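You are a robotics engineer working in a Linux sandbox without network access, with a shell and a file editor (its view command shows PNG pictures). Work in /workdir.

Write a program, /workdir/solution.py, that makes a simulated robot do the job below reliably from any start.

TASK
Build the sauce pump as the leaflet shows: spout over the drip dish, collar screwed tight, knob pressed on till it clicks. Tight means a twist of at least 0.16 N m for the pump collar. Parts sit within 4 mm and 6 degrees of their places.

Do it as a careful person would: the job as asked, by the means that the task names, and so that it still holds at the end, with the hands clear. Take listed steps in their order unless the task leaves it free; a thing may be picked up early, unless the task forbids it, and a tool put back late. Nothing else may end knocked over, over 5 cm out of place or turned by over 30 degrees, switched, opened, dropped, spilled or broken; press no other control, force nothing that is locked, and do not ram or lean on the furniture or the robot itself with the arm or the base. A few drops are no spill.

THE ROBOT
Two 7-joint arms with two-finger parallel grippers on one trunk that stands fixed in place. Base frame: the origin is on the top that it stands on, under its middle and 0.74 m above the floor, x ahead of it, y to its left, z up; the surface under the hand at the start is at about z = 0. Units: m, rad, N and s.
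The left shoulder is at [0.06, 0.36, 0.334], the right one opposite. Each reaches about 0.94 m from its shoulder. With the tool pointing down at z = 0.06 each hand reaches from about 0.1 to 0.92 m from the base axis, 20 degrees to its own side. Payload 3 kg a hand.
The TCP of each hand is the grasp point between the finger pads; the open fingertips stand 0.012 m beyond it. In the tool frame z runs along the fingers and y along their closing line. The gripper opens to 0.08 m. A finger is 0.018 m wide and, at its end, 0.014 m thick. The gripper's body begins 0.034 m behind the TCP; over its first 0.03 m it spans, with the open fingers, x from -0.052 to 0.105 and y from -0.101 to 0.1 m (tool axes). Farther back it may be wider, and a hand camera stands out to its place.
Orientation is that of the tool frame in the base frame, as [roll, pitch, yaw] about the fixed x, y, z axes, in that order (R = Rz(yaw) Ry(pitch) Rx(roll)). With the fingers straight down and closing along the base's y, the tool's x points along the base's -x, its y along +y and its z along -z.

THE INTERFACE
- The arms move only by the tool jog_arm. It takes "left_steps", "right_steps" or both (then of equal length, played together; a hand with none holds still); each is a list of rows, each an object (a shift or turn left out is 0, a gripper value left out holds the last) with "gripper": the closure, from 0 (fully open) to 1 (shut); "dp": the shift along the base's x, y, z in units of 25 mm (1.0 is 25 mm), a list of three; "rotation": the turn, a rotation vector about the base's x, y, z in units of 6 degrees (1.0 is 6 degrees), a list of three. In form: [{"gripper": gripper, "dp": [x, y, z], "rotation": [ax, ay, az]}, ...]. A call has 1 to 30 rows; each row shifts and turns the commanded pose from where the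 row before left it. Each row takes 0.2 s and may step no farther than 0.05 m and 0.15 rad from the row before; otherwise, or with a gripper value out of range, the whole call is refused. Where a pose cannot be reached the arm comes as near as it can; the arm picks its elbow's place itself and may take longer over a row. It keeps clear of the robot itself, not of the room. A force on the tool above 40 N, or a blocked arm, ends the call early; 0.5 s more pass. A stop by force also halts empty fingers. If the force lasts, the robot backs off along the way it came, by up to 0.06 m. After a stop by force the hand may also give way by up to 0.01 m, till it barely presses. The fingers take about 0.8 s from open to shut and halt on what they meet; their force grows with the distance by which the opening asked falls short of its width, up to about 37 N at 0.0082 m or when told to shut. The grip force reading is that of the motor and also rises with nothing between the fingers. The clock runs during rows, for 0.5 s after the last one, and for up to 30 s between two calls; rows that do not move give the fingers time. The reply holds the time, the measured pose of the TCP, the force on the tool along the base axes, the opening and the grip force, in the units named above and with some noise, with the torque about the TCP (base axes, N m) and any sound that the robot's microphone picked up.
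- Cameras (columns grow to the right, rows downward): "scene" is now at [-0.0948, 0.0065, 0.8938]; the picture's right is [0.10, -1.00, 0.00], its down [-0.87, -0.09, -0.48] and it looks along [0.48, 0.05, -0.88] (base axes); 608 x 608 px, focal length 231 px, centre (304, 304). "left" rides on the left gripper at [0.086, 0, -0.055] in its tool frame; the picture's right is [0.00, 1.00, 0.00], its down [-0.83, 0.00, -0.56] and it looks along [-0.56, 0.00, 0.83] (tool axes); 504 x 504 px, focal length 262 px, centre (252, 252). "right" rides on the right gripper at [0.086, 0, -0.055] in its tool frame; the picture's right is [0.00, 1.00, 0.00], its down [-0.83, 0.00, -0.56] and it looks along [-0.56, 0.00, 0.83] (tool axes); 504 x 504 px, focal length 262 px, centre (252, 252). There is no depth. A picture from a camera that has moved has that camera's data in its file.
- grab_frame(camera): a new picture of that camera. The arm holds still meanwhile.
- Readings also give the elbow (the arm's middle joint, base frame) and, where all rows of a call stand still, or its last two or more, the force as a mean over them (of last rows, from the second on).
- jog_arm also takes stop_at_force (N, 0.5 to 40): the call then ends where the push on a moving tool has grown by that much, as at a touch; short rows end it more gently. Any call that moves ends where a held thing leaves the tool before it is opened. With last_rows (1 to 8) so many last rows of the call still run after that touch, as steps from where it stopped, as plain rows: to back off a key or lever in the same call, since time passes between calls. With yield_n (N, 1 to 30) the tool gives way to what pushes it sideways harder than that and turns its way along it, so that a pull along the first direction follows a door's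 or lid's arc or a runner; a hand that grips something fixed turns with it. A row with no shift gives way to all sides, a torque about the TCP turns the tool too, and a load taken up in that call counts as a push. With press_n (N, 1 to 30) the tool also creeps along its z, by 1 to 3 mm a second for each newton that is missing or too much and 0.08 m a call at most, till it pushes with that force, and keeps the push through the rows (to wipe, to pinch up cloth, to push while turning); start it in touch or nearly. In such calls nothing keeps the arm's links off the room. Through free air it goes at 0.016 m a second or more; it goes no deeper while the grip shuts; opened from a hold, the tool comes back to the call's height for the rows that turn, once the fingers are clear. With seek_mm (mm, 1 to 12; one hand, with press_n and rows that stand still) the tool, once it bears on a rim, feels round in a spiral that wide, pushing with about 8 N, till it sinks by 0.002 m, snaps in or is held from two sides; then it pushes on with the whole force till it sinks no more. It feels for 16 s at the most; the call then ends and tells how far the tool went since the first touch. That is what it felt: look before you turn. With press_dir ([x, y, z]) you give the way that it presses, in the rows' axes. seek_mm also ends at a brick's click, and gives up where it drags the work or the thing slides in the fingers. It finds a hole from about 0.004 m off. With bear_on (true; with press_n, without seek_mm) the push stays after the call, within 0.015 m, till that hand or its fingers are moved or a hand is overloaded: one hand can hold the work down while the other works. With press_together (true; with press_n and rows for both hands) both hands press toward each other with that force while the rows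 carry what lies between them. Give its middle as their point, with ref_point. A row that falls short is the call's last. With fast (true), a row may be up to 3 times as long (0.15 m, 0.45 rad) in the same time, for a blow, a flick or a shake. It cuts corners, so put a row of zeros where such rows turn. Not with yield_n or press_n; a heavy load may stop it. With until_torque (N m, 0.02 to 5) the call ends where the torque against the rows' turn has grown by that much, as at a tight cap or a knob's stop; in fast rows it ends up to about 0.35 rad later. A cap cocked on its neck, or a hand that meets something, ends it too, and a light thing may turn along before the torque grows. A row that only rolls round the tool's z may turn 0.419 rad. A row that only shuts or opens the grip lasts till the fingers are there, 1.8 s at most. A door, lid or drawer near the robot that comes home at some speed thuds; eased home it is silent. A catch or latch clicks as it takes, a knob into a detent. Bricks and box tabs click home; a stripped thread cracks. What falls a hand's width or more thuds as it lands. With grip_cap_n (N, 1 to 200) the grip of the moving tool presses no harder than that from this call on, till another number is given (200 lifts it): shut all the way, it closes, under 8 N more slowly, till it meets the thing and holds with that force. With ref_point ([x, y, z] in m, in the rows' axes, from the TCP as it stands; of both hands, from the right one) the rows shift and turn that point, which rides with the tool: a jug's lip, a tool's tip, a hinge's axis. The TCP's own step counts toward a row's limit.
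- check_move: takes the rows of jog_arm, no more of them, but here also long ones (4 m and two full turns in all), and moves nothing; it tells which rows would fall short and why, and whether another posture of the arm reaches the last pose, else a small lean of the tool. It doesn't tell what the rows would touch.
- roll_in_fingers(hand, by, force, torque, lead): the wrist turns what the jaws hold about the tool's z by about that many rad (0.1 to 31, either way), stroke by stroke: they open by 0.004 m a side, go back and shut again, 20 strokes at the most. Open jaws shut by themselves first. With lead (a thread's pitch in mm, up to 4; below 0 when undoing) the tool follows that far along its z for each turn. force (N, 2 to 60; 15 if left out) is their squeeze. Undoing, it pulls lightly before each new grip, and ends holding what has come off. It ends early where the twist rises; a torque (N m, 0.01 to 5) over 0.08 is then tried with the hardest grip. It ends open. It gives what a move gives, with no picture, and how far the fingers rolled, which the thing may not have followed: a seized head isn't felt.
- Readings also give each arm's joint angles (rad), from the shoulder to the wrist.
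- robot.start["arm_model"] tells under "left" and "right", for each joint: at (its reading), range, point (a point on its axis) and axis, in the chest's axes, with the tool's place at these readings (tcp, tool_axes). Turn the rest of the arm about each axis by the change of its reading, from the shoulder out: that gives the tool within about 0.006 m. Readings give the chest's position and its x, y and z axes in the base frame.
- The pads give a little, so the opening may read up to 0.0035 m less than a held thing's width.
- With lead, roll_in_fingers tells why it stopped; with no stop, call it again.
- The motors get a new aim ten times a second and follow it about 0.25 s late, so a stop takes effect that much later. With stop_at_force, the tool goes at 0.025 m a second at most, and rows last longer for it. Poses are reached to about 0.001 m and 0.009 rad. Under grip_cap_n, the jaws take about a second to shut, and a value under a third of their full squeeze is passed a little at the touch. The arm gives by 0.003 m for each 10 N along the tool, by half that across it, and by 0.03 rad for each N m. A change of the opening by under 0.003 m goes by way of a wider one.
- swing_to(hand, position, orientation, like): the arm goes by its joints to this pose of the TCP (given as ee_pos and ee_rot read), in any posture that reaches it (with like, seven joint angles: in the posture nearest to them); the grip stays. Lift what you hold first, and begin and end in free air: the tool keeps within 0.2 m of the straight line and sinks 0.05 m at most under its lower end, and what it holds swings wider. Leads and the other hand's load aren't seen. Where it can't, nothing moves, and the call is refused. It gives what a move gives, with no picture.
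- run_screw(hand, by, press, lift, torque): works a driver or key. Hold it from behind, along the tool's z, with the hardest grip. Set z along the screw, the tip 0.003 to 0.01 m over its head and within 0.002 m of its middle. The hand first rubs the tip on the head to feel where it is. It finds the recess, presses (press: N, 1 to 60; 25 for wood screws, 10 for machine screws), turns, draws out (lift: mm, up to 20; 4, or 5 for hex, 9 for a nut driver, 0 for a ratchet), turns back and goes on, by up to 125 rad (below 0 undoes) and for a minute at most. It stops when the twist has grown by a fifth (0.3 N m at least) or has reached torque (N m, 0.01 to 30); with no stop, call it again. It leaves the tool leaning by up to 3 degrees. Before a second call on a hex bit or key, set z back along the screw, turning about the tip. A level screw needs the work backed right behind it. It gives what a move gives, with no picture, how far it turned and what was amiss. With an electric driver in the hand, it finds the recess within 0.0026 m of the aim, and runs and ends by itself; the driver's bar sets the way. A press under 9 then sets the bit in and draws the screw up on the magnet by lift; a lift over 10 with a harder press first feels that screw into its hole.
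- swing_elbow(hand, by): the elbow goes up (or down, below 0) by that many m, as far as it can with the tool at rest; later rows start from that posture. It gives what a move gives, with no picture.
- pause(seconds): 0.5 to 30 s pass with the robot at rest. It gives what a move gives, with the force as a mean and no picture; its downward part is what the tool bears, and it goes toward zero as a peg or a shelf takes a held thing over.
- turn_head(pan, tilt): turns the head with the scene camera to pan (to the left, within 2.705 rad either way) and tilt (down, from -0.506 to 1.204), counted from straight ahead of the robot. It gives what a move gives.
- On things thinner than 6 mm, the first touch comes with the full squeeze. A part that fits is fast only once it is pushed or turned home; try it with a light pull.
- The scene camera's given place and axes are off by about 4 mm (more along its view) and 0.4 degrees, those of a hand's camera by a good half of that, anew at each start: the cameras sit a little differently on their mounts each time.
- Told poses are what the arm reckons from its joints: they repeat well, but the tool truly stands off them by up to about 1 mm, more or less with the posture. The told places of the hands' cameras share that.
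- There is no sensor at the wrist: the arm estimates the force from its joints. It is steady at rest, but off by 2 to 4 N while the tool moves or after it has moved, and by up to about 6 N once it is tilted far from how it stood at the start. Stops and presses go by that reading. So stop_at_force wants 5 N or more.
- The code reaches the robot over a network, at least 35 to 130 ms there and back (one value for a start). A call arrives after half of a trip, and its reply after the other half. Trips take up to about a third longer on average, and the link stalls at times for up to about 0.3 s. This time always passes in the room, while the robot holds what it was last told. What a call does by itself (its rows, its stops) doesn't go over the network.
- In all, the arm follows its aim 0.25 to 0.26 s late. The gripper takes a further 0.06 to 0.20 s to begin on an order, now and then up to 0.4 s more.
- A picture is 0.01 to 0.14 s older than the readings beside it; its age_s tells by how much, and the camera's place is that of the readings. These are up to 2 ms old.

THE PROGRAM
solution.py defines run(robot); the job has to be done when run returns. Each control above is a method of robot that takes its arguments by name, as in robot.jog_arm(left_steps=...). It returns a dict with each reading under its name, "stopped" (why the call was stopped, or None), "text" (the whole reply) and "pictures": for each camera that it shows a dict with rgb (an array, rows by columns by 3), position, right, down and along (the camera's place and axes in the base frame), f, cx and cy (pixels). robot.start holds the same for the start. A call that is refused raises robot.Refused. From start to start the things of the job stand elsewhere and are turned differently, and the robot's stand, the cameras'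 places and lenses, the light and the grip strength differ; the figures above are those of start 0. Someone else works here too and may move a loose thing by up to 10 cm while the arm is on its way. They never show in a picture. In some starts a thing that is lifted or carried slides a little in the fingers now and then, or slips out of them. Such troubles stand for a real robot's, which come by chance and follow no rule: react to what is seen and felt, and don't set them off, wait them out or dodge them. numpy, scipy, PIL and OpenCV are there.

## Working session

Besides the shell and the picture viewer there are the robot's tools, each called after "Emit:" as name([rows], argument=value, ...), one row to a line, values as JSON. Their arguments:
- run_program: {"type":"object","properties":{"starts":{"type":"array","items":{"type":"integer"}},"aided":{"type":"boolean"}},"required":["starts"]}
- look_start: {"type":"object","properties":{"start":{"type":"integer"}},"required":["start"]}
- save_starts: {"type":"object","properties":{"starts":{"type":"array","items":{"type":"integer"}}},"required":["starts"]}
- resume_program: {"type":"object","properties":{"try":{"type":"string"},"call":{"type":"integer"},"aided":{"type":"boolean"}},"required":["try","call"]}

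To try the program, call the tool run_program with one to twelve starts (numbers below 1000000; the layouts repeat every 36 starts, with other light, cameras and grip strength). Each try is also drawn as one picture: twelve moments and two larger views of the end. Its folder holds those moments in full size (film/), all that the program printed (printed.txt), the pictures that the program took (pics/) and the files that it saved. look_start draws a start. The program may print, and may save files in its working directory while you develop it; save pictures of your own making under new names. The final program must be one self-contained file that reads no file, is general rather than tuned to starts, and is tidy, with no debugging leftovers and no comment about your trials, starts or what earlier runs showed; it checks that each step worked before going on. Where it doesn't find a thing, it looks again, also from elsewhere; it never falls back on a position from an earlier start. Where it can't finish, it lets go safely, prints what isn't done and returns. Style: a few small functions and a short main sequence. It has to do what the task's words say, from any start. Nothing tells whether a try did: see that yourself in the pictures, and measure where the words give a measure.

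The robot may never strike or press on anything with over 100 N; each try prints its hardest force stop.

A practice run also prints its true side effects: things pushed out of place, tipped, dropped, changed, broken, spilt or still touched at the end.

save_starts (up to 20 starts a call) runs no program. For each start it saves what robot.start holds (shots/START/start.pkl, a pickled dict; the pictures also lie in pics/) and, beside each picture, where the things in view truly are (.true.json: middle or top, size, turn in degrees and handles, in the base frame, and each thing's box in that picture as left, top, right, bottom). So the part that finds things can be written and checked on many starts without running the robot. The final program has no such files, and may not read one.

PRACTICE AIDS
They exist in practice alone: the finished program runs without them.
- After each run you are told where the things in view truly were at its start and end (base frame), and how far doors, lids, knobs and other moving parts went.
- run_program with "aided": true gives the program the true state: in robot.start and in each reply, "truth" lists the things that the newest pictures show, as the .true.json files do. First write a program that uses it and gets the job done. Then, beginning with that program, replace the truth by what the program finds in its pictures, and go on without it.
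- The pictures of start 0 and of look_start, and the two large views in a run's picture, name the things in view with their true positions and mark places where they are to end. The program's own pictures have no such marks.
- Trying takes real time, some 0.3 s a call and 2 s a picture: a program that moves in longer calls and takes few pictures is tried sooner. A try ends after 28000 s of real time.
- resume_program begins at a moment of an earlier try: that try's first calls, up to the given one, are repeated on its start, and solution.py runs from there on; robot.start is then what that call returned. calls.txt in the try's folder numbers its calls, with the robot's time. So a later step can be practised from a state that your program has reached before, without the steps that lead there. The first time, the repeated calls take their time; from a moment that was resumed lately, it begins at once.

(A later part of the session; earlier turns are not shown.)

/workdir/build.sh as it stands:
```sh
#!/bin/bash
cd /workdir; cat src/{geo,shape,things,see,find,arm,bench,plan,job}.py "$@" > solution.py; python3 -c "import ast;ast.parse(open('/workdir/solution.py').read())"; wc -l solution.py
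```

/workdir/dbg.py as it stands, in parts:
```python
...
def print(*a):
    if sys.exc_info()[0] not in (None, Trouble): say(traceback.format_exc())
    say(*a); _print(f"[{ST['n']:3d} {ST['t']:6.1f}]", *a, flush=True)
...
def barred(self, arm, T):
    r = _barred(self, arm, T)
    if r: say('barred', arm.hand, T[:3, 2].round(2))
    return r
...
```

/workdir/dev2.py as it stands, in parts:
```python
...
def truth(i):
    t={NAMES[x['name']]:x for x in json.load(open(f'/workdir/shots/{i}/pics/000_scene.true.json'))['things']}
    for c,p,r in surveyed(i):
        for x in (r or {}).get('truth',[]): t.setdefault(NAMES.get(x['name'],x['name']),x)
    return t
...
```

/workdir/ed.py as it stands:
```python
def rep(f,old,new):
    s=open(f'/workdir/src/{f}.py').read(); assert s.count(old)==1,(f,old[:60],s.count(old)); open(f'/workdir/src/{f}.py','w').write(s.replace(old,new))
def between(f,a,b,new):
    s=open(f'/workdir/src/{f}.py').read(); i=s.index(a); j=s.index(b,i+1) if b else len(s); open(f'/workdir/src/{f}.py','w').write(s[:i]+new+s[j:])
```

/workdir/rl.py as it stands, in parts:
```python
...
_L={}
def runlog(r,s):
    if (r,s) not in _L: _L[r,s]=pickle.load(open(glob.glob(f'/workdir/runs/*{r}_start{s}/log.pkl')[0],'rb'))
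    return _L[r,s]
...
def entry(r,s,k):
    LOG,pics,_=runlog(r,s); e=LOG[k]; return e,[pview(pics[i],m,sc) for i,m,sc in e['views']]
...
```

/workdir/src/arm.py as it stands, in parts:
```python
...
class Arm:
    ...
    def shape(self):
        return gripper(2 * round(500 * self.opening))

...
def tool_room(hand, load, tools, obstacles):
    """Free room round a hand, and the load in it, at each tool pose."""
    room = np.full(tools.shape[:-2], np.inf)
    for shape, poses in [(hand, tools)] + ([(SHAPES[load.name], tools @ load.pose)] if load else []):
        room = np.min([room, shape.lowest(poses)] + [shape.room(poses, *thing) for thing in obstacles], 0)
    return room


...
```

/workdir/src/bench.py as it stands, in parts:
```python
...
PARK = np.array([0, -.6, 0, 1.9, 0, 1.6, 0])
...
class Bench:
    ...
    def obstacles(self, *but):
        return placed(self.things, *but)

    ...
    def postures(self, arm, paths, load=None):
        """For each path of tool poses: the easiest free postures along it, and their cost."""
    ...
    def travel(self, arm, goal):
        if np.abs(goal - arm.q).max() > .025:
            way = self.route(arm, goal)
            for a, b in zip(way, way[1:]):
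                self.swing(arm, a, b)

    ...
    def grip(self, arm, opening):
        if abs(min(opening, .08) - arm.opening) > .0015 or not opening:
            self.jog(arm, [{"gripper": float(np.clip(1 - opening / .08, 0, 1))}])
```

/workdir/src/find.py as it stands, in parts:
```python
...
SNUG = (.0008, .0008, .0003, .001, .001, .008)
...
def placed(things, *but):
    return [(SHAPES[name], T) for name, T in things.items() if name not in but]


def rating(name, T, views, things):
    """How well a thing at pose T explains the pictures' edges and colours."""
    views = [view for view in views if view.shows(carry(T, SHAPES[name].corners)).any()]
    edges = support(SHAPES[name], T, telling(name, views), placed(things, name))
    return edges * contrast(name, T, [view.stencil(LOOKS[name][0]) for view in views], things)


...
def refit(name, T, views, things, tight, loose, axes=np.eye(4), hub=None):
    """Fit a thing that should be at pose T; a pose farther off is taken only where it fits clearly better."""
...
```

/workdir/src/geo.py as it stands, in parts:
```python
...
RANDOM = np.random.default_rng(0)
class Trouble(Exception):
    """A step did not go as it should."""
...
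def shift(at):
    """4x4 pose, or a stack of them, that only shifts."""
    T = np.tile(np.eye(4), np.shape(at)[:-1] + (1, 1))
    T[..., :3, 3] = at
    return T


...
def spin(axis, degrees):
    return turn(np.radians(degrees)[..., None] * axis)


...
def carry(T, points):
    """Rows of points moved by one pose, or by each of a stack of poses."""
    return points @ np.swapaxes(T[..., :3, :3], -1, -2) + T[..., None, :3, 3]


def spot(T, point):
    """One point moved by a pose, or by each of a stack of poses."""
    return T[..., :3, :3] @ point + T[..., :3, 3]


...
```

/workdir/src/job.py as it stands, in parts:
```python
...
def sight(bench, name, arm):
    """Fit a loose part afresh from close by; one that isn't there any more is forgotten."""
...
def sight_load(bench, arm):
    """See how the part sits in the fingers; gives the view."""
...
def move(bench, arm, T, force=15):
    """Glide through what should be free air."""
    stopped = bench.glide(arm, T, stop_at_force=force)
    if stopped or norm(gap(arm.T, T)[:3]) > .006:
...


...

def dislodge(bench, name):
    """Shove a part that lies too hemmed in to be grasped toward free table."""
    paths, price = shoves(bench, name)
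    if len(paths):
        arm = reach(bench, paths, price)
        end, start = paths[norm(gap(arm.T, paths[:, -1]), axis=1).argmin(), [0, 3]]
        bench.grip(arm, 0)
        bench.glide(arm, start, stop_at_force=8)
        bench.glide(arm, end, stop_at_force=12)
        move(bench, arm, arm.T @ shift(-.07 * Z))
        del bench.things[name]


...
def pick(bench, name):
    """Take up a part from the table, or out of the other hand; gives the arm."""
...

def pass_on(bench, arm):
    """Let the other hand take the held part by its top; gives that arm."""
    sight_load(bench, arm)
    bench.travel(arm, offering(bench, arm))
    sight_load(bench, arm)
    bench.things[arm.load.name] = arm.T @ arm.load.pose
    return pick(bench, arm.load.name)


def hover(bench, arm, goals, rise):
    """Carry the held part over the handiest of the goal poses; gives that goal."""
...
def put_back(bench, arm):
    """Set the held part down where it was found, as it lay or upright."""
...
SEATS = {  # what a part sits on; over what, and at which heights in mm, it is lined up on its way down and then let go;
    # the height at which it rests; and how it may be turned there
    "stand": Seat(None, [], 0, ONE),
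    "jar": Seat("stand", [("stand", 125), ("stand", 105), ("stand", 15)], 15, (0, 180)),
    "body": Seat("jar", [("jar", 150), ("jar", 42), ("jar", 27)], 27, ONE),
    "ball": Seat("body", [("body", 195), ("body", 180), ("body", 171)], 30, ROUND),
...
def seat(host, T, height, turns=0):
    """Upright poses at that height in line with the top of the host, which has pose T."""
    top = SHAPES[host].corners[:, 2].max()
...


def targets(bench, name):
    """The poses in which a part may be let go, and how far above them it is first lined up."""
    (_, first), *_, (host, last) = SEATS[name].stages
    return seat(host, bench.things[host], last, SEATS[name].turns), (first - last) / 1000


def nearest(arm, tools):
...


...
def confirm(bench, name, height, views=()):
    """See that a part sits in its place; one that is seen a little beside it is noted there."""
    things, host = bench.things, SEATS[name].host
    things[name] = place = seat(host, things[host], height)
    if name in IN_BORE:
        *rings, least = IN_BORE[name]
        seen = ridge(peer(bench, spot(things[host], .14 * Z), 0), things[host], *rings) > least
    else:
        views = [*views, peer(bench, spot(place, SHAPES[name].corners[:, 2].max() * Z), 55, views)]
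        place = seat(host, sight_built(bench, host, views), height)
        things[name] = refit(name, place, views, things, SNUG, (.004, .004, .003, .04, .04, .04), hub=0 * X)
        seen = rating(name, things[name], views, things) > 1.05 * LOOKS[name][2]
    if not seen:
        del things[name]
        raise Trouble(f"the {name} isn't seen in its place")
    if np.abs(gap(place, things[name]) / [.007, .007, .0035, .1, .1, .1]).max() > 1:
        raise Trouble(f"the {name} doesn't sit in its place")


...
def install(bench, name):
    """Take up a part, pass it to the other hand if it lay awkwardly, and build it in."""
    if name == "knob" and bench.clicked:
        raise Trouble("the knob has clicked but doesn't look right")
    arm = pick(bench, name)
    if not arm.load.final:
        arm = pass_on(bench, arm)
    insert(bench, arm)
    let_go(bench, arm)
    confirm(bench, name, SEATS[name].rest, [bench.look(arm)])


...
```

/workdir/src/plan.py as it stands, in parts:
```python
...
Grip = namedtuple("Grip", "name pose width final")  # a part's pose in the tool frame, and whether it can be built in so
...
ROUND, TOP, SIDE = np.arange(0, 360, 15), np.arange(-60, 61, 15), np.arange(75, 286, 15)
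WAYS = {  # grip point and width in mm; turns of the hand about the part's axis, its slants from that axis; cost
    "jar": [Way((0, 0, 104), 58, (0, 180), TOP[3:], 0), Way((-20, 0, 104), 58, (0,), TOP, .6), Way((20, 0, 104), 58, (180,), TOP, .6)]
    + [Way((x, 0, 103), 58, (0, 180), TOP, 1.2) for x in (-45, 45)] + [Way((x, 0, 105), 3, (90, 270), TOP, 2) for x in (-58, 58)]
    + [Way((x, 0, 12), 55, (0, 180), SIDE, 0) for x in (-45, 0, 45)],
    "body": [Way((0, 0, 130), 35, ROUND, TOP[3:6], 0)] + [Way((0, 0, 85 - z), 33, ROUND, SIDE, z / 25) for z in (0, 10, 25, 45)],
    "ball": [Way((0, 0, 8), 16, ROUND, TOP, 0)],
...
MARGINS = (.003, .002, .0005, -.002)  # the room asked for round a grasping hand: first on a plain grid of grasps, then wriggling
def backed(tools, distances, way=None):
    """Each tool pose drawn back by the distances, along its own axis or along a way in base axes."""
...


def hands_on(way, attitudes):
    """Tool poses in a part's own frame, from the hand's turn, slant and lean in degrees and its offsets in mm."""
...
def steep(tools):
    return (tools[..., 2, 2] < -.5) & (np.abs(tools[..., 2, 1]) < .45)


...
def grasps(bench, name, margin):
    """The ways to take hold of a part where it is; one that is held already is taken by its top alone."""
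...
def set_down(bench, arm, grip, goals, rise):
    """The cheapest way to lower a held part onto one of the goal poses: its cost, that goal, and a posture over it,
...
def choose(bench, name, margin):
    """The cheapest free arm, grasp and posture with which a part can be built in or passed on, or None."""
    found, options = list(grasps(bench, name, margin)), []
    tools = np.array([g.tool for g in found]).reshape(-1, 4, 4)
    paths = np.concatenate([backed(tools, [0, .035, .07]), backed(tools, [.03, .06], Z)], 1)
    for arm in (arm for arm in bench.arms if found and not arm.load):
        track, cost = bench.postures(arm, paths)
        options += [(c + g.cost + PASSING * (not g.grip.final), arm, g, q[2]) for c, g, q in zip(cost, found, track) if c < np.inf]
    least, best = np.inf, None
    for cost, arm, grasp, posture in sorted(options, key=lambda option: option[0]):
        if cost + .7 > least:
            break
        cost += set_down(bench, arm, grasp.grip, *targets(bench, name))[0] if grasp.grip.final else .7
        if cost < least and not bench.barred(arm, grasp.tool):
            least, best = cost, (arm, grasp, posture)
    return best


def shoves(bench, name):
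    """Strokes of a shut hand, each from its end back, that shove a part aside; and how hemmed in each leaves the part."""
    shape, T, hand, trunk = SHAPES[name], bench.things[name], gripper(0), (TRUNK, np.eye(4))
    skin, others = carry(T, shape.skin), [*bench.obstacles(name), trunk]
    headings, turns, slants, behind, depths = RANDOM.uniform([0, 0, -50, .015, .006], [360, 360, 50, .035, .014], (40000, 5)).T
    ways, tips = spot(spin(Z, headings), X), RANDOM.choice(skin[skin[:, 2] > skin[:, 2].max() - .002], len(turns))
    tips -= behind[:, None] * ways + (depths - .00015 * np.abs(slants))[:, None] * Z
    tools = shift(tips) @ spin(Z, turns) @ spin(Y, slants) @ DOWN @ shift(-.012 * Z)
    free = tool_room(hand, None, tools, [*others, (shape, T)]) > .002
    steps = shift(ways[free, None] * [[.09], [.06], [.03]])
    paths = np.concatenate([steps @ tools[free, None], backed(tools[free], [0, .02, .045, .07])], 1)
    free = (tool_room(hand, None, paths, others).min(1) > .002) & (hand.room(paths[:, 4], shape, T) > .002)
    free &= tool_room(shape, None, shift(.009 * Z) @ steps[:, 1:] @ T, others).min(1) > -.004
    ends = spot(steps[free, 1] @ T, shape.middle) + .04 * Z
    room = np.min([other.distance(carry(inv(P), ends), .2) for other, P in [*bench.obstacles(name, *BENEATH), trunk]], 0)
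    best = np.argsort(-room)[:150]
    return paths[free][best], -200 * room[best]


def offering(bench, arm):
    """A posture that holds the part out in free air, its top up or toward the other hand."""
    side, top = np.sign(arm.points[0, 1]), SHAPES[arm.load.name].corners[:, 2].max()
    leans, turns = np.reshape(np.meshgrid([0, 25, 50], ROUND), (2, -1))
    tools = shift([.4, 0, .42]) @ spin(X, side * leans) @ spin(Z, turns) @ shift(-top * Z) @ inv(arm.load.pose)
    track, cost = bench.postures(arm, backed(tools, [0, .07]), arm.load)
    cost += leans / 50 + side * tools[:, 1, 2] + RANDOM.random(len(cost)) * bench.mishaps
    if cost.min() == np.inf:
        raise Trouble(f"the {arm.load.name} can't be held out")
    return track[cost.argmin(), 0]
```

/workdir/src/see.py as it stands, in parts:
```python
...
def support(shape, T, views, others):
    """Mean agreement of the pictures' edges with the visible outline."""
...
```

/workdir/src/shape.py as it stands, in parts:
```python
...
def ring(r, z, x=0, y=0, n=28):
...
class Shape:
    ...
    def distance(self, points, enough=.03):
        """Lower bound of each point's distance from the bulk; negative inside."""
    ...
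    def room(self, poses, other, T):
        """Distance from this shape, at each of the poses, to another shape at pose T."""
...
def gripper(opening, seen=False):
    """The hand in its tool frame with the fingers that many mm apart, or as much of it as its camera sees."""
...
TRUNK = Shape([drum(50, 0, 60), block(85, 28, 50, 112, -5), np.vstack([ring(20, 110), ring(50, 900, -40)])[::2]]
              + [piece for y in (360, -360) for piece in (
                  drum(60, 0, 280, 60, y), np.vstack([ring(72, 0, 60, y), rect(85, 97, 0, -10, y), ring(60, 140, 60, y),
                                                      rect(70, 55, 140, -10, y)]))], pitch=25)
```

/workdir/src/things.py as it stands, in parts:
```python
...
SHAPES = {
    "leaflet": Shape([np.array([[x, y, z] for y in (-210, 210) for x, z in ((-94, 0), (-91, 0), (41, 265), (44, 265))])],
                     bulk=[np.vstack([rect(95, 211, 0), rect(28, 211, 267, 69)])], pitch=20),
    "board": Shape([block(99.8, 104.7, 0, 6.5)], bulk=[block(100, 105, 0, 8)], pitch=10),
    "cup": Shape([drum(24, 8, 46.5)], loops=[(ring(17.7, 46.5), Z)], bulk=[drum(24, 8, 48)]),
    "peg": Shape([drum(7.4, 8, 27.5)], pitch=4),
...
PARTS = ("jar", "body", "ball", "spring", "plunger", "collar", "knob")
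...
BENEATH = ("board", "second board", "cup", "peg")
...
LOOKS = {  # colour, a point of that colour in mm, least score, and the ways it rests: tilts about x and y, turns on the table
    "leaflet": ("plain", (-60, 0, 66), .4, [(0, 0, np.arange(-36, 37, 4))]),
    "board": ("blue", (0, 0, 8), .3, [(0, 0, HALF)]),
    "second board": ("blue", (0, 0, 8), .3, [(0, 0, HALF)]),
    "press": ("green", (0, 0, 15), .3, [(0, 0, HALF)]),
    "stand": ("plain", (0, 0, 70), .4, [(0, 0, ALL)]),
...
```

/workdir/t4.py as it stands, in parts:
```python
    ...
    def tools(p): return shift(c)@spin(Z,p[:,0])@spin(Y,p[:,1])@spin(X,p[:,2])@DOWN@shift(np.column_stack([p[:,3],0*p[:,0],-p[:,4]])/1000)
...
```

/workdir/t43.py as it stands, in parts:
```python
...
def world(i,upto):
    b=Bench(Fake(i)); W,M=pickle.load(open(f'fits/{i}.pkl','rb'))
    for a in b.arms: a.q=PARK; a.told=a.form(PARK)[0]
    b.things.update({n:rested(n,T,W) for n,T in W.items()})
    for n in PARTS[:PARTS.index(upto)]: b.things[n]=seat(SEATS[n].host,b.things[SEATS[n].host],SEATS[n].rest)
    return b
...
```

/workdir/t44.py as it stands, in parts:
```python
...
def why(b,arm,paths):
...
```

```bash
cd /workdir && W=200 ./lg 041 137 168 196; echo; W=200 ./lg 041 128 152 170
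```

```text
[168 312.6] L jog 1  1.0 -> [255.4 -276. 84.] w11.6 F [2.4 0.4 0.1] 
[169 312.6] #58 s_load plunger moved [0.7 0.1 -0.6] [-0.3 1.1 0.] sup 0.77 | err [1.2 0.9 -0.1] tilt 1.6/0 yaw -1/174.0
[170 315.8] L jog 4 [0. 0. 60.] {saf 25} -> [255.4 -274.9 144.5] w11.6 F [2.2 0.1 -2.4] 
[171 315.8] #59 s_load plunger moved [0.4 0.1 0.] [-0.2 1. 0.] sup 0.79 | err [1.5 0.9 -0.6] tilt 2.6/0 yaw -1/174.0
[172 318.6] L swing_to -> [333.8 101.7 276.5] w11.6 F [2.2 0. -1.9] 
[173 320.0] L swing_to -> [212.7 121.2 275.1] w11.6 F [3.7 0.1 -0.8] 
[174 320.0] #60 s_load plunger moved [0.7 -0. 0.9] [-0.3 -0.5 0.] sup 0.63 | err [2.2 0.7 0.9] tilt 0.4/2 yaw -31/144.0
[174 320.0] #61 s_built body moved [-0.3 1.5 0.2] sup 0.65 | err [1.9 0.7 0.2] tilt 0.0/0 yaw 180/-90.0
[175 322.4] L jog 2 [37.3 -10.3 0.] {saf 15} -> [250.2 111.2 275.8] w11.6 F [1.9 0.7 -0.8] 
[176 325.8] L jog 14 [-0.5 -0.3 -19.8] {saf 6} -> [249.8 110.8 255.4] w11.6 F [2.5 1.4 -0.7] 
[177 325.8] #62 s_load plunger moved [0.1 -0. -0.] [-0.1 -0.2 -0.] sup 0.66 | err [2.1 0.4 0.5] tilt 0.2/2 yaw -30/145.0
[177 325.8] #63 s_built body moved [-0.4 1.7 0.1] sup 0.69 | err [1.8 0.8 0.1] tilt 0.0/0 yaw 180/-90.0
[178 326.9] L jog 1 [-0.8 0.4 0.] {saf 15} -> [249.3 111.4 256.1] w11.6 F [2.8 1.2 -0.9] 
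[179 329.7] L jog 11 [0.2 -0.4 -15.2] {saf 6} -> [249.4 111.6 240.7] w11.6 F [2.8 1.8 -1.5] 
[180 329.7] #64 s_load plunger moved [0.1 -0.1 -0.] [-0.2 -0.7 0.] sup 0.67 | err [2.6 0.5 1.] tilt 0.5/2 yaw -30/145.0
[180 329.7] #65 s_built body moved [-0.6 1.8 0.1] sup 0.70 | err [1.6 0.9 0.1] tilt 0.0/0 yaw 180/-90.0
[181 330.9] L jog 1 [0.7 -0.7 0.] {saf 15} -> [250. 111.1 240.6] w11.6 F [2.1 2.1 -1.6] 
[182 337.7] L jog 30 [-0.3 -0. -47.7] {saf 6} -> [250.2 110.7 194.9] w11.6 F [2. 0.7 0.3] STOP30 force 
[183 338.9] L jog 1  0.717 -> [250.2 110.8 194.8] w22.4 F [1.9 0.8 -0.3] 
[184 342.3] L jog 4 [33.2 -9. 61.] {saf 20} -> [283.4 102.3 255.2] w22.4 F [2.6 1.1 -1.7] 
[186 347.1] L swing_to -> [433.1 361. 644.5] w22.4 F [1.1 -2.7 -1.] 
[187 351.9] R swing_to -> [265.3 156.8 315.4] w25.5 F [-0.8 -0.2 0.1] 
[188 351.9] #66 s_built body moved [-1.1 1.1 1.] sup 0.62 | err [1. 0.2 1.] tilt 0.0/0 yaw 180/-90.0
[188 351.9] #67 confirm plunger moved [0.4 0.7 -0.1] [-0. 0. -0.] sup 0.53 | err [0.8 0.9 1.] tilt 0.0/0 yaw 180/145.0
[188 351.9] Mishap: the plunger isn't seen in its place.
[189 353.9] R swing_to -> [287. 143.6 316.5] w25.5 F [-1.1 1.3 0.3] 
[190 353.9] #68 s_built body moved [-1.8 -0.4 0.2] sup 0.74 | err [0.3 -1.3 0.2] tilt 0.0/0 yaw 180/-90.0
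[190 353.9] #69 confirm plunger moved [0.2 -0.1 -0.] [0. 0. 0.] sup 0.48 | err [-0.1 -1.5 0.2] tilt 0.0/0 yaw 180/145.0
[190 353.9] ===== install collar
[190 353.9] choose collar 0.003 2.0s ('left', 'axis', array([-0.5 , -0.03, -0.86]), 'open', 64, 'final', 1.42)
[191 361.2] R swing_to -> [432.9 -361.1 643.7] w25.5 F [-0.6 0.9 -0.3] 
[192 362.6] L jog 1  0.199 -> [433.1 360.8 644.3] w63.9 F [0.4 -2.4 -0.7] 
[193 365.7] L swing_to -> [175.8 -196.7 178.2] w63.9 F [3.6 1.2 -0.7] 
[194 367.0] L swing_to -> [193.7 -244.7 87.7] w63.9 F [2.3 2.3 -1.1] 
[195 367.0] #70 sight collar moved [1.4 0.5 -0.4] [-0.4 -0.5 -0.] sup 0.91 rat 0.71 | err [0.9 1.2 -0.4] tilt 0.2/0 yaw -14/-180.0
[196 368.6] L jog 1 [-7.4 -0.1 -13.6] {saf 15} -> [186. -244.3 74.4] w63.9 F [2. 1.9 -1.1] 

[152 293.8] #44 s_load plunger moved [-0. 0. 0.] [-0.1 -0.1 0.] sup 0.63 | err [1.5 0.2 1.5] tilt 0.5/3 yaw -155/-36.0
[152 293.8] #45 s_built body moved [-0.6 1.2 0.5] sup 0.72 | err [-0.6 1.1 -0.2] tilt 0.0/0 yaw -5/85.0
[153 295.0] L jog 1 [0. -0.1 3.] {saf 15} -> [231.2 64.4 251.2] w11.4 F [0.8 -3.2 -1.7] 
[154 297.0] L jog 7 [-0.1 0. -10.5] {saf 6} -> [231.4 64.2 240.3] w11.4 F [-0.3 -0.1 0.3] 
[155 297.0] #46 s_load plunger moved [0.1 -0.1 0.1] [-0.1 -0.1 0.] sup 0.65 | err [1.8 -0. 1.3] tilt 0.0/2 yaw -155/-37.0
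[155 297.0] #47 s_built body moved [-0.5 1.1 0.4] sup 0.69 | err [-0.6 1.1 -0.3] tilt 0.0/0 yaw -5/85.0
[156 298.1] L jog 1 [-0.3 0.4 0.] {saf 15} -> [231.4 64.7 240.] w11.4 F [-0.6 -1.2 0.4] 
[157 304.7] L jog 30 [-0.3 -0.3 -47.5] {saf 6} -> [230.8 65.1 195.2] w11.4 F [0.3 -0.2 1.8] STOP30 force 
[158 306.3] L jog 1  0.72 -> [230.8 65. 195.1] w22.2 F [0.2 -0.4 1.3] 
[159 309.8] L jog 4 [31. -14.5 61.] {saf 20} -> [262.3 50.7 255.9] w22.2 F [-1.7 1.4 -0.4] 
[161 314.5] L swing_to -> [432.7 361.1 643.7] w22.2 F [-2.3 0.3 1.3] 
[162 319.2] R swing_to -> [258.9 107.1 314.6] w36.0 F [1.2 -1.6 0.3] 
[163 319.2] #48 s_built body moved [-0.3 1.4 1.] sup 0.62 | err [-0.5 0.2 0.3] tilt 0.1/0 yaw -5/85.0
[163 319.2] #49 confirm plunger moved [0.6 -0.3 0.1] [0. 0. 0.] sup 0.51 | err [0.7 -0.1 0.4] tilt 0.0/0 yaw -5/-37.0
[163 319.2] Mishap: the plunger isn't seen in its place.
[164 321.0] R swing_to -> [276.8 87.4 314.8] w36.0 F [-1.3 0.3 -0.6] 
[165 321.0] #50 s_built body moved [-0.2 0.9 0.] sup 0.71 | err [-0.3 -0.3 -0.7] tilt 0.0/0 yaw -5/85.0
[165 321.0] #51 confirm plunger moved [0.4 -0.2 -0.] [0. 0. -0.] sup 0.45 | err [0.7 -0.6 -0.7] tilt 0.0/0 yaw -5/-37.0
[165 321.0] ===== install collar
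[165 321.0] choose collar 0.003 2.5s ('right', 'axis', array([-0.26, -0.01, -0.97]), 'open', 64, 'final', 0.66)
[166 325.7] R jog 1  0.199 -> [276.9 87.6 314.8] w63.9 F [-1. 0.2 -0.4] 
[167 327.5] R swing_to -> [373.5 10.1 213.4] w63.9 F [-1.3 1. 1.5] 
[168 330.2] R swing_to -> [352.6 8.2 154.8] w63.9 F [-0.3 -0.2 -0.1] 
[169 332.4] R swing_to -> [440.1 -179.8 132.5] w63.9 F [1. 1.4 -0.1] 
[170 333.5] R swing_to -> [444.6 -190.3 87.] w63.9 F [-0.3 0. 0.8] 
```

```bash
cd /workdir && ls -d runs/03[3-9]* runs/04* | tr '\n' ' '; cat > t48.py <<'EOF'
exec(open('rl.py').read()); cv2.setNumThreads(1)
import collections
R=collections.defaultdict(list)
NEXT={'body':['plunger'],'plunger':['collar'],'collar':['knob'],'jar':['body']}
for d in sys.argv[1:]:
    r,s=d.split('/')[-1].split('_start')
    if not os.path.exists(d+'/log.pkl'): continue
    LOG,pics,_=runlog(r,s)
    for k,e in enumerate(LOG):
        if e['kind']!='confirm': continue
        e,V=entry(r,s,k); n=e['name']; th=dict(e['things']); th[n]=e['P']
        tr=V[-1].truth.get(n); err=tr and norm(spot(e['P'],SHAPES[n].middle)-tr['centre'])
        su=lambda n,P,th:(support(SHAPES[n],P,V,placed(th,n)),rating(n,P,V,th))
        print(n,'present' if err is not None and err<.006 else 'wrong?',s,k,*np.round(su(n,e['P'],th),2),flush=True)
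        for m in NEXT.get(n,[]):
            h=SEATS[m].host
            if h not in th: continue
            T=seat(h,th[h],SEATS[m].rest); t2=dict(th); t2[m]=T
            P=refit(m,T,V,t2,SNUG,(.004,.004,.003,.04,.04,.04),hub=0*X); t2[m]=P
            print(m,'absent',s,k,*np.round(su(m,P,t2),2),flush=True)
    _L.clear()
EOF
(python3 t48.py runs/037_* > /tmp/e1.txt 2>&1 & python3 t48.py runs/041_* runs/036_*  > /tmp/e2.txt 2>&1; wait); cat /tmp/e1.txt /tmp/e2.txt | python3 -c "
import sys,collections
R=collections.defaultdict(list)
for l in sys.stdin:
    p=l.split()
    if len(p)==6: R[p[0],p[1]].append((float(p[4]),float(p[5])))
    else: print(l.rstrip())
for k in sorted(R): print(k,len(R[k]),'sup',sorted(a for a,b in R[k]),'\n      rat',sorted(b for a,b in R[k]))
"
```

```text
runs/033_start92 runs/034_start108 runs/034_start109 runs/034_start114 runs/034_start119 runs/034_start120 runs/034_start123 runs/034_start125 runs/034_start127 runs/035_start125 runs/036_start125 runs/037_start129 runs/037_start131 runs/037_start132 runs/037_start133 runs/037_start134 runs/037_start135 runs/037_start136 runs/037_start140 runs/038_start0 runs/039_start35 runs/040_start35 runs/041_start125 runs/041_start128 runs/041_start137 runs/041_start141 runs/041_start142 runs/041_start176 ('body', 'absent') 17 sup [0.32, 0.32, 0.32, 0.34, 0.34, 0.34, 0.35, 0.35, 0.36, 0.37, 0.37, 0.38, 0.39, 0.4, 0.42, 0.45, 0.48] 
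      rat [0.01, 0.01, 0.01, 0.01, 0.02, 0.02, 0.03, 0.09, 0.09, 0.09, 0.1, 0.1, 0.11, 0.13, 0.13, 0.15, 0.18]
('body', 'present') 14 sup [0.62, 0.63, 0.67, 0.69, 0.71, 0.71, 0.72, 0.73, 0.74, 0.74, 0.74, 0.74, 0.78, 0.78] 
      rat [0.48, 0.48, 0.55, 0.55, 0.57, 0.61, 0.62, 0.62, 0.62, 0.65, 0.65, 0.65, 0.67, 0.7]
('body', 'wrong?') 1 sup [0.3] 
      rat [0.02]
('collar', 'absent') 15 sup [0.07, 0.1, 0.1, 0.13, 0.13, 0.14, 0.16, 0.17, 0.17, 0.18, 0.18, 0.19, 0.2, 0.21, 0.25] 
      rat [0.01, 0.01, 0.01, 0.01, 0.02, 0.02, 0.02, 0.02, 0.02, 0.02, 0.03, 0.03, 0.03, 0.03, 0.03]
('collar', 'present') 26 sup [0.65, 0.66, 0.67, 0.69, 0.7, 0.7, 0.72, 0.73, 0.74, 0.74, 0.75, 0.75, 0.76, 0.76, 0.77, 0.77, 0.78, 0.79, 0.79, 0.79, 0.8, 0.8, 0.8, 0.8, 0.81, 0.87] 
      rat [0.41, 0.43, 0.5, 0.54, 0.57, 0.57, 0.6, 0.63, 0.63, 0.64, 0.66, 0.66, 0.67, 0.67, 0.68, 0.68, 0.69, 0.69, 0.69, 0.69, 0.71, 0.71, 0.71, 0.72, 0.73, 0.78]
('collar', 'wrong?') 1 sup [0.0] 
      rat [0.0]
('jar', 'present') 14 sup [0.68, 0.7, 0.73, 0.74, 0.75, 0.75, 0.76, 0.77, 0.78, 0.78, 0.78, 0.78, 0.79, 0.8] 
      rat [0.49, 0.51, 0.53, 0.54, 0.55, 0.61, 0.68, 0.7, 0.72, 0.73, 0.74, 0.74, 0.75, 0.76]
('jar', 'wrong?') 3 sup [0.55, 0.6, 0.6] 
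      rat [0.03, 0.04, 0.04]
('knob', 'absent') 27 sup [0.01, 0.01, 0.02, 0.02, 0.03, 0.03, 0.03, 0.04, 0.04, 0.05, 0.05, 0.05, 0.06, 0.06, 0.06, 0.06, 0.07, 0.09, 0.09, 0.1, 0.1, 0.16, 0.17, 0.22, 0.22, 0.29, 0.31] 
      rat [0.0, 0.0, 0.0, 0.0, 0.0, 0.0, 0.0, 0.0, 0.0, 0.0, 0.0, 0.0, 0.0, 0.0, 0.0, 0.0, 0.0, 0.0, 0.0, 0.0, 0.0, 0.0, 0.0, 0.0, 0.0, 0.0, 0.0]
('knob', 'present') 13 sup [0.71, 0.72, 0.73, 0.74, 0.75, 0.76, 0.76, 0.8, 0.8, 0.81, 0.83, 0.83, 0.87] 
      rat [0.68, 0.68, 0.69, 0.7, 0.72, 0.72, 0.73, 0.75, 0.76, 0.76, 0.77, 0.78, 0.82]
('plunger', 'absent') 15 sup [-0.05, -0.04, -0.01, 0.0, 0.01, 0.02, 0.03, 0.03, 0.04, 0.04, 0.04, 0.04, 0.06, 0.07, 0.11] 
      rat [-0.01, 0.0, 0.0, -0.0, 0.0, 0.0, -0.0, 0.01, 0.01, 0.01, 0.01, 0.01, 0.01, 0.02, 0.04]
('plunger', 'present') 15 sup [0.43, 0.45, 0.45, 0.48, 0.51, 0.51, 0.52, 0.53, 0.53, 0.53, 0.53, 0.54, 0.55, 0.56, 0.56] 
      rat [0.2, 0.21, 0.28, 0.29, 0.31, 0.33, 0.39, 0.42, 0.46, 0.46, 0.48, 0.48, 0.5, 0.51, 0.52]
```

```bash
cd /workdir && python3 - <<'EOF'
exec(open('ed.py').read())
rep('job','''things) > 1.05 * LOOKS[name][2]
    if not seen''','''things) > (.13 if name == "plunger" else .3)
    if not seen''')
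rep('plan','''        track, cost = bench.postures(arm, paths)
        options +=''','''        track, cost = bench.postures(arm, paths)
        cost += RANDOM.random() * bench.mishaps
        options +=''')
rep('plan','(tools[..., 2, 2] < -.5)','(tools[..., 2, 2] < -.48)')
rep('plan','''def shoves(bench, name):''','''def hemming(bench, name, places):
    """A price for how closely the robot and the other things stand round each of these places for a part."""
    around = [*bench.obstacles(name, *BENEATH), (TRUNK, np.eye(4))]
    return -200 * np.min([shape.distance(carry(inv(T), places + .04 * Z), .2) for shape, T in around], 0)


def drag(bench, arm, T):
    """The shift that best draws the ball into the open, under the spring that is held over it at tool pose T."""
    ways = np.vstack([ring(length, 0) for length in (.08, .12, .16, .2)])
    paths = shift(ways[:, None] * np.linspace(0, 1, 11)[:, None]) @ T
    free = tool_room(arm.shape(), arm.load, paths, bench.obstacles("ball")).min(1) > .001
    cost = bench.postures(arm, paths, arm.load)[1] + hemming(bench, "ball", bench.things["ball"][:3, 3] + ways)
    if not (free & (cost < np.inf)).any():
        raise Trouble("the ball can't be drawn into the open")
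    return ways[free][cost[free].argmin()]


def shoves(bench, name):''')
rep('plan','''    shape, T, hand, trunk = SHAPES[name], bench.things[name], gripper(0), (TRUNK, np.eye(4))
    skin, others = carry(T, shape.skin), [*bench.obstacles(name), trunk]
''','''    shape, T, hand = SHAPES[name], bench.things[name], gripper(0)
    skin, others = carry(T, shape.skin), [*bench.obstacles(name), (TRUNK, np.eye(4))]
''')
between('plan','    ends = spot(steps[free, 1] @ T, shape.middle)','\n\ndef offering','''    price = hemming(bench, name, spot(steps[free, 1] @ T, shape.middle))
    best = np.argsort(price)[:150]
    return paths[free][best], price[best]
''')
rep('job','''def dislodge(bench, name):
    """Shove a part that lies too hemmed in to be grasped toward free table."""
''','''def rake(bench):
    """Draw a ball that no hand can reach into the open, under the spring's hollow end, and put the spring back."""
    arm = take(bench, "spring")
    hover(bench, arm, *targets(bench, "spring"))
    sight_load(bench, arm)
    sight(bench, "ball", arm)
    T = nearest(arm, targets(bench, "spring")[0] @ inv(arm.load.pose))
    way = drag(bench, arm, T)
    for step in (.025 * Z, 0 * Z, way, way + .04 * Z):
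        move(bench, arm, shift(step) @ T, 10)
    bench.things["ball"] = shift(way) @ bench.things["ball"]
    put_back(bench, arm)


def shove(bench, name):
    """Shove a part that lies too hemmed in to be grasped toward free table."""
''')
rep('job','''                dislodge(bench, name)
''','''                rake(bench) if name == "ball" else shove(bench, name)
''')
rep('job','''def pass_on(bench, arm):
    """Let the other hand take the held part by its top; gives that arm."""
    sight_load(bench, arm)
    bench.travel(arm, offering(bench, arm))
    sight_load(bench, arm)
    bench.things[arm.load.name] = arm.T @ arm.load.pose
    return pick(bench, arm.load.name)
''','''def take(bench, name):
    """Get a part into a hand by its top, by way of the other hand if it lies awkwardly; gives the arm."""
    arm = pick(bench, name)
    if arm.load.final:
        return arm
    sight_load(bench, arm)
    bench.travel(arm, offering(bench, arm))
    sight_load(bench, arm)
    bench.things[name] = arm.T @ arm.load.pose
    return pick(bench, name)
''')
rep('job','''    """Take up a part, pass it to the other hand if it lay awkwardly, and build it in."""''','''    """Take up a part, build it in, and see that it sits right."""''')
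rep('job','''    arm = pick(bench, name)
    if not arm.load.final:
        arm = pass_on(bench, arm)
    insert''','''    arm = take(bench, name)
    insert''')
rep('job','''    (_, first), *_, (host, last) = SEATS[name].stages
''','''    if name == "spring" and "ball" not in bench.built:  # as a rake, over the loose ball
        return shift(bench.things["ball"][:3, 3] + .003 * Z) @ spin(Z, ROUND), .04
    (_, first), *_, (host, last) = SEATS[name].stages
''')
s=open('ev2.py').read()
s=s.replace("        b.things[n]=seat(SEATS[n].host","        b.built.append(n); b.things[n]=seat(SEATS[n].host")
open('ev2.py','w').write(s)
s=open('t43.py').read()
s=s.replace("for n in PARTS[:PARTS.index(upto)]: b.things","for n in PARTS[:PARTS.index(upto)]: b.built.append(n); b.things")
open('t43.py','w').write(s)
EOF
cat > t49.py <<'EOF'
exec(open('t44.py').read())
b=world(35,'ball'); print(b.things['ball'].round(3))
for m in MARGINS:
    t0=time.time(); p=choose(b,'spring',m); print(m,time.time()-t0,p and (p[0].hand,p[1].tool.round(2),p[1].cost,p[1].grip.final))
    if p: break
a,g,q=p; a.load=g.grip; a.opening=.026; del b.things['spring']
c,goal,q=set_down(b,a,g.grip,*targets(b,'spring')); T=goal@inv(g.grip.pose); print(c,T.round(3),q.round(2),gripper(26).room(T[None],TRUNK,np.eye(4)))
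a.q=q; way=drag(b,a,T); print(way)
a.load=None; a.q=PARK; b.things['spring']=g.tool@g.grip.pose; b.things['ball']=shift(way)@b.things['ball']
p=choose(b,'ball',.003); print(p and (p[0].hand,p[1].tool.round(2),p[1].cost,p[1].grip.final))
EOF
python3 t49.py
```

```text
[[ 1.     0.025  0.     0.159]
 [-0.025  1.     0.    -0.385]
 [ 0.     0.     1.    -0.   ]
 [ 0.     0.     0.     1.   ]]
0.003 9.623294353485107 ('left', array([[ 0.85,  0.23, -0.48,  0.23],
       [ 0.2 , -0.97, -0.12, -0.35],
       [-0.49,  0.01, -0.87,  0.07],
       [ 0.  ,  0.  ,  0.  ,  1.  ]]), np.float64(0.9355561381193754), False)Traceback (most recent call last):
  File "/workdir/t49.py", line 7, in <module>
    c,goal,q=set_down(b,a,g.grip,*targets(b,'spring')); T=goal@inv(g.grip.pose); print(c,T.round(3),q.round(2),gripper(26).room(T[None],TRUNK,np.eye(4)))
                                                          ~~~~^~~~~~~~~~~~~~~~~
ValueError: matmul: Input operand 0 does not have enough dimensions (has 0, gufunc core with signature (n?,k),(k,m?)->(n?,m?) requires 1)
```

```bash
cd /workdir && cat > t49.py <<'EOF'
exec(open('t44.py').read())
b=world(35,'ball'); way=WAYS['spring'][0]; goals,rise=targets(b,'spring')
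for sl in (-60,-45,-30,30,45,52,60):
    pose=inv(hands_on(way,np.array([0,sl,0,0,2.5]))); g=Grip('spring',pose,26,True)
    for a in b.arms:
        c,goal,q=set_down(b,a,g,goals,rise); print(sl,a.hand,round(float(c),2),goal is not None and ((goal@inv(pose))[:3,2].round(2),(goal@inv(pose))[:3,0].round(2),q.round(2)))
    if abs(sl)==60:
        tools=goals@inv(pose); paths = np.concatenate([backed(tools, [rise, rise, rise / 2, 0], Z), backed(tools, [.035, .07])], 1)
        why(b,b.arms[1],paths)
found=[g for g in grasps(b,'spring',.003) if g.grip.final]; tools=np.array([g.tool for g in found])
paths = np.concatenate([backed(tools, [0, .035, .07]), backed(tools, [.03, .06], Z)], 1)
for a in b.arms:
    tr,c=b.postures(a,paths); print(a.hand,[(g.tool[:3,2].round(2),g.tool[2,0].round(2),round(float(x),1)) for g,x in zip(found,c) if x<np.inf and g.tool[2,2]>-.75])
EOF
python3 t49.py
```

```text
-60 left inf False
-60 right inf False
right ik0 25 ik 24 of 144
    [-0.84  0.22 -0.5 ] [ 0.48 -0.13 -0.87] [-0.44  0.    0.18  2.94  0.    1.24 -3.14] {}
    [-0.84  0.22 -0.5 ] [ 0.48 -0.13 -0.87] [ 0.7   0.01 -0.95  2.94  0.01  1.24 -3.15] {}
    [-0.84  0.22 -0.5 ] [ 0.48 -0.13 -0.87] [-0.06  0.01 -0.2   2.94  0.    1.24 -3.14] {}
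    [-0.87  0.   -0.5 ] [ 0.5  -0.   -0.87] [ 0.07  0.   -0.17  2.95 -0.09  1.24 -3.16] {}
    [-0.87  0.   -0.5 ] [ 0.5  -0.   -0.87] [-0.33  0.    0.23  2.95 -0.09  1.24 -3.16] {}
    [-0.87  0.   -0.5 ] [ 0.5  -0.   -0.87] [ 0.71  0.   -0.81  2.95 -0.09  1.24 -3.16] {}
-45 left 3.01 (array([-0.71,  0.  , -0.71]), array([ 0.71, -0.  , -0.71]), array([ 1.03,  1.21,  0.48,  0.9 ,  0.3 ,  1.35, -1.98]))
-45 right inf False
-30 left inf False
-30 right inf False
30 left inf False
30 right inf False
45 left inf False
45 right inf False
52 left 3.79 (array([-0.76, -0.2 , -0.62]), array([-0.59, -0.16,  0.79]), array([0.98, 1.06, 0.37, 1.19, 0.65, 1.15, 1.11]))
52 right inf False
60 left 3.2 (array([-0.84, -0.22, -0.5 ]), array([-0.48, -0.13,  0.87]), array([0.96, 1.11, 0.39, 1.14, 0.74, 1.22, 1.06]))
60 right 2.62 (array([-0.84,  0.22, -0.5 ]), array([-0.48,  0.13,  0.87]), array([-0.12,  0.05, -0.14,  2.87,  0.01,  1.27, -0.01]))
right ik0 31 ik 31 of 144
    [-0.84  0.22 -0.5 ] [-0.48  0.13  0.87] [-0.01  0.01 -0.25  2.94  0.    1.24 -0.  ] {}
    [-0.84  0.22 -0.5 ] [-0.48  0.13  0.87] [-0.12  0.01 -0.14  2.94  0.    1.24  0.  ] {}
    [-0.84  0.22 -0.5 ] [-0.48  0.13  0.87] [-0.39  0.01  0.13  2.94  0.    1.24  0.  ] {}
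    [-0.84  0.22 -0.5 ] [-0.48  0.13  0.87] [-0.37  0.01  0.11  2.94  0.    1.24  0.  ] {}
    [-0.84  0.22 -0.5 ] [-0.48  0.13  0.87] [ 0.22  0.01 -0.48  2.94  0.01  1.24 -0.  ] {}
    [-0.87  0.   -0.5 ] [-0.5   0.    0.87] [-0.26  0.    0.16  2.95 -0.09  1.24 -0.02] {}
left [(array([-0.68, -0.17, -0.71]), np.float64(-0.7), 0.6), (array([-0.62, -0.34, -0.71]), np.float64(-0.7), 0.6), (array([-0.51, -0.49, -0.71]), np.float64(-0.7), 0.6), (array([-0.36, -0.61, -0.71]), np.float64(-0.71), 1.0), (array([-0.68, -0.17, -0.71]), np.float64(0.7), 0.7), (array([-0.62, -0.34, -0.71]), np.float64(0.7), 0.7), (array([-0.51, -0.49, -0.71]), np.float64(0.7), 0.7), (array([-0.36, -0.61, -0.71]), np.float64(0.71), 0.9), (array([-0.76, -0.41, -0.5 ]), np.float64(0.86), 0.8), (array([-0.62, -0.6 , -0.5 ]), np.float64(0.86), 0.8), (array([-0.45, -0.74, -0.5 ]), np.float64(0.87), 0.8), (array([-0.24, -0.83, -0.5 ]), np.float64(0.87), 1.5)]
right [(array([-0.67,  0.2 , -0.71]), np.float64(-0.7), 1.7), (array([-0.7 ,  0.02, -0.71]), np.float64(-0.7), 1.6), (array([-0.68, -0.17, -0.71]), np.float64(-0.7), 1.7), (array([-0.62, -0.34, -0.71]), np.float64(-0.7), 1.8), (array([-0.51, -0.49, -0.71]), np.float64(-0.7), 2.2), (array([-0.6 ,  0.37, -0.72]), np.float64(0.7), 1.6), (array([-0.67,  0.2 , -0.71]), np.float64(0.7), 1.4), (array([-0.7 ,  0.02, -0.71]), np.float64(0.7), 1.3), (array([-0.68, -0.17, -0.71]), np.float64(0.7), 1.4), (array([-0.62, -0.34, -0.71]), np.float64(0.7), 1.5), (array([-0.51, -0.49, -0.71]), np.float64(0.7), 1.7), (array([-0.73,  0.45, -0.51]), np.float64(0.86), 1.2), (array([-0.76, -0.41, -0.5 ]), np.float64(0.86), 1.0), (array([-0.62, -0.6 , -0.5 ]), np.float64(0.86), 1.0), (array([-0.45, -0.74, -0.5 ]), np.float64(0.87), 1.2), (array([-0.24, -0.83, -0.5 ]), np.float64(0.87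), 2.2), (array([-0.59,  0.63, -0.51]), np.float64(0.86), 1.4), (array([-0.41,  0.76, -0.51]), np.float64(-0.86), 2.0), (array([-0.6 ,  0.37, -0.72]), np.float64(-0.7), 1.8), (array([-0.41,  0.76, -0.51]), np.float64(0.86), 1.7)]
```

```bash
cd /workdir && python3 - <<'EOF'
exec(open('ed.py').read())
rep('plan','''        cost += set_down(bench, arm, grasp.grip, *targets(bench, name))[0] if grasp.grip.final else .7
        if cost < least and not bench.barred(arm, grasp.tool):
            least, best = cost, (arm, grasp, posture)
''','''        price, goal, _ = set_down(bench, arm, grasp.grip, *targets(bench, name)) if grasp.grip.final else (.7, None, None)
        tools = [grasp.tool] + ([] if goal is None else [goal @ inv(grasp.grip.pose)])
        if cost + price < least and not any(bench.barred(arm, tool) for tool in tools):
            least, best = cost + price, (arm, grasp, posture)
''')
EOF
./build.sh dbg.py
```

```text
1653 solution.py
```

Emit:
run_program(starts=[143,172], aided=true)

```text
start 143: the program ran to its end; ended at 1015 s after 546 calls; force stops 0; side effects: none; picture: runs/042_start143/film.png
truly, at the start (base frame, m): pump stand middle [0.243, -0.008, 0.05], turned 86.0 degrees; sauce jar middle [0.272, 0.277, 0.066], turned 38.0 degrees; pump body middle [0.201, 0.119, 0.035], turned 94.0 degrees; pump spring middle [0.233, -0.354, 0.046], turned 113.0 degrees; pump plunger middle [0.207, -0.12, 0.052], turned 122.0 degrees; pump collar middle [0.081, -0.223, 0.009], turned 27.0 degrees; pump knob middle [0.321, -0.432, 0.015], turned -171.0 degrees; pump leaflet middle [0.533, -0.131, 0.133], turned -90.0 degrees; press base middle [0.382, -0.59, 0.051], turned -90.0 degrees
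truly, at the end (base frame, m): pump stand middle [0.243, -0.008, 0.05], turned 86.0 degrees; sauce jar middle [0.215, -0.006, 0.073], turned 86.0 degrees; pump body middle [0.236, -0.008, 0.097], turned 86.0 degrees; pump spring middle [0.393, -0.03, 0.038], turned -9.0 degrees; pump plunger middle [0.207, -0.12, 0.052], turned 122.0 degrees; pump collar middle [0.081, -0.223, 0.009], turned 27.0 degrees; pump knob middle [0.321, -0.432, 0.015], turned -171.0 degrees
[ 81  172.9] Mishap: no hand can take hold of the ball.
[ 94  223.6] Mishap: no hand can take hold of the spring.
[133  344.4] Mishap: no hand can take hold of the spring.
[169  432.1] Mishap: no hand can take hold of the spring.
[207  520.9] Mishap: no hand can take hold of the spring.
[242  614.0] Mishap: no hand can take hold of the spring.
[299  743.9] Mishap: a move was refused: it found no way there; nothing moved.
[352  856.6] Mishap: no hand can take hold of the spring.
[395  970.2] Mishap: no hand can take hold of the spring.
[401 1015.3] Not done: install the ball.
[401 1015.3] Not done: install the spring.
[401 1015.3] Not done: install the plunger.
[401 1015.3] Not done: install the collar.
[401 1015.3] Not done: tighten the collar.
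[401 1015.3] Not done: install the knob.
[401 1015.3] END cpu 515 MB 742

start 172: the program ran to its end; ended at 605 s after 334 calls; force stops 0; side effects: none; picture: runs/042_start172/film.png
truly, at the start (base frame, m): pump stand middle [0.26, -0.048, 0.05], turned 96.0 degrees; sauce jar middle [0.326, 0.283, 0.066], turned 141.0 degrees; pump body middle [0.388, 0.134, 0.033], turned -108.0 degrees; pump plunger middle [0.336, -0.242, 0.06], turned 151.0 degrees; pump collar middle [0.467, -0.296, 0.009], turned 86.0 degrees; pump knob middle [0.382, -0.413, 0.015], turned 146.0 degrees; pump leaflet middle [0.607, -0.048, 0.133], turned -91.0 degrees; press base middle [0.432, -0.59, 0.051], turned -90.0 degrees; pump jar board middle [0.332, 0.19, 0.024], turned -90.0 degrees; pump parts board middle [0.332, -0.27, 0.014], turned -90.0 degrees
truly, at the end (base frame, m): pump stand middle [0.26, -0.048, 0.05], turned 96.0 degrees; sauce jar middle [0.23, -0.051, 0.073], turned 97.0 degrees; pump body middle [0.251, -0.048, 0.097], turned 97.0 degrees; pump plunger middle [0.23, -0.051, 0.162], turned 169.0 degrees; pump collar middle [0.23, -0.051, 0.163], turned 13.0 degrees; pump knob middle [0.23, -0.051, 0.217], turned 60.0 degrees
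[112  231.1] Mishap: the hand is blocked on its way to the spring.
[271  604.6] END cpu 84 MB 527
```

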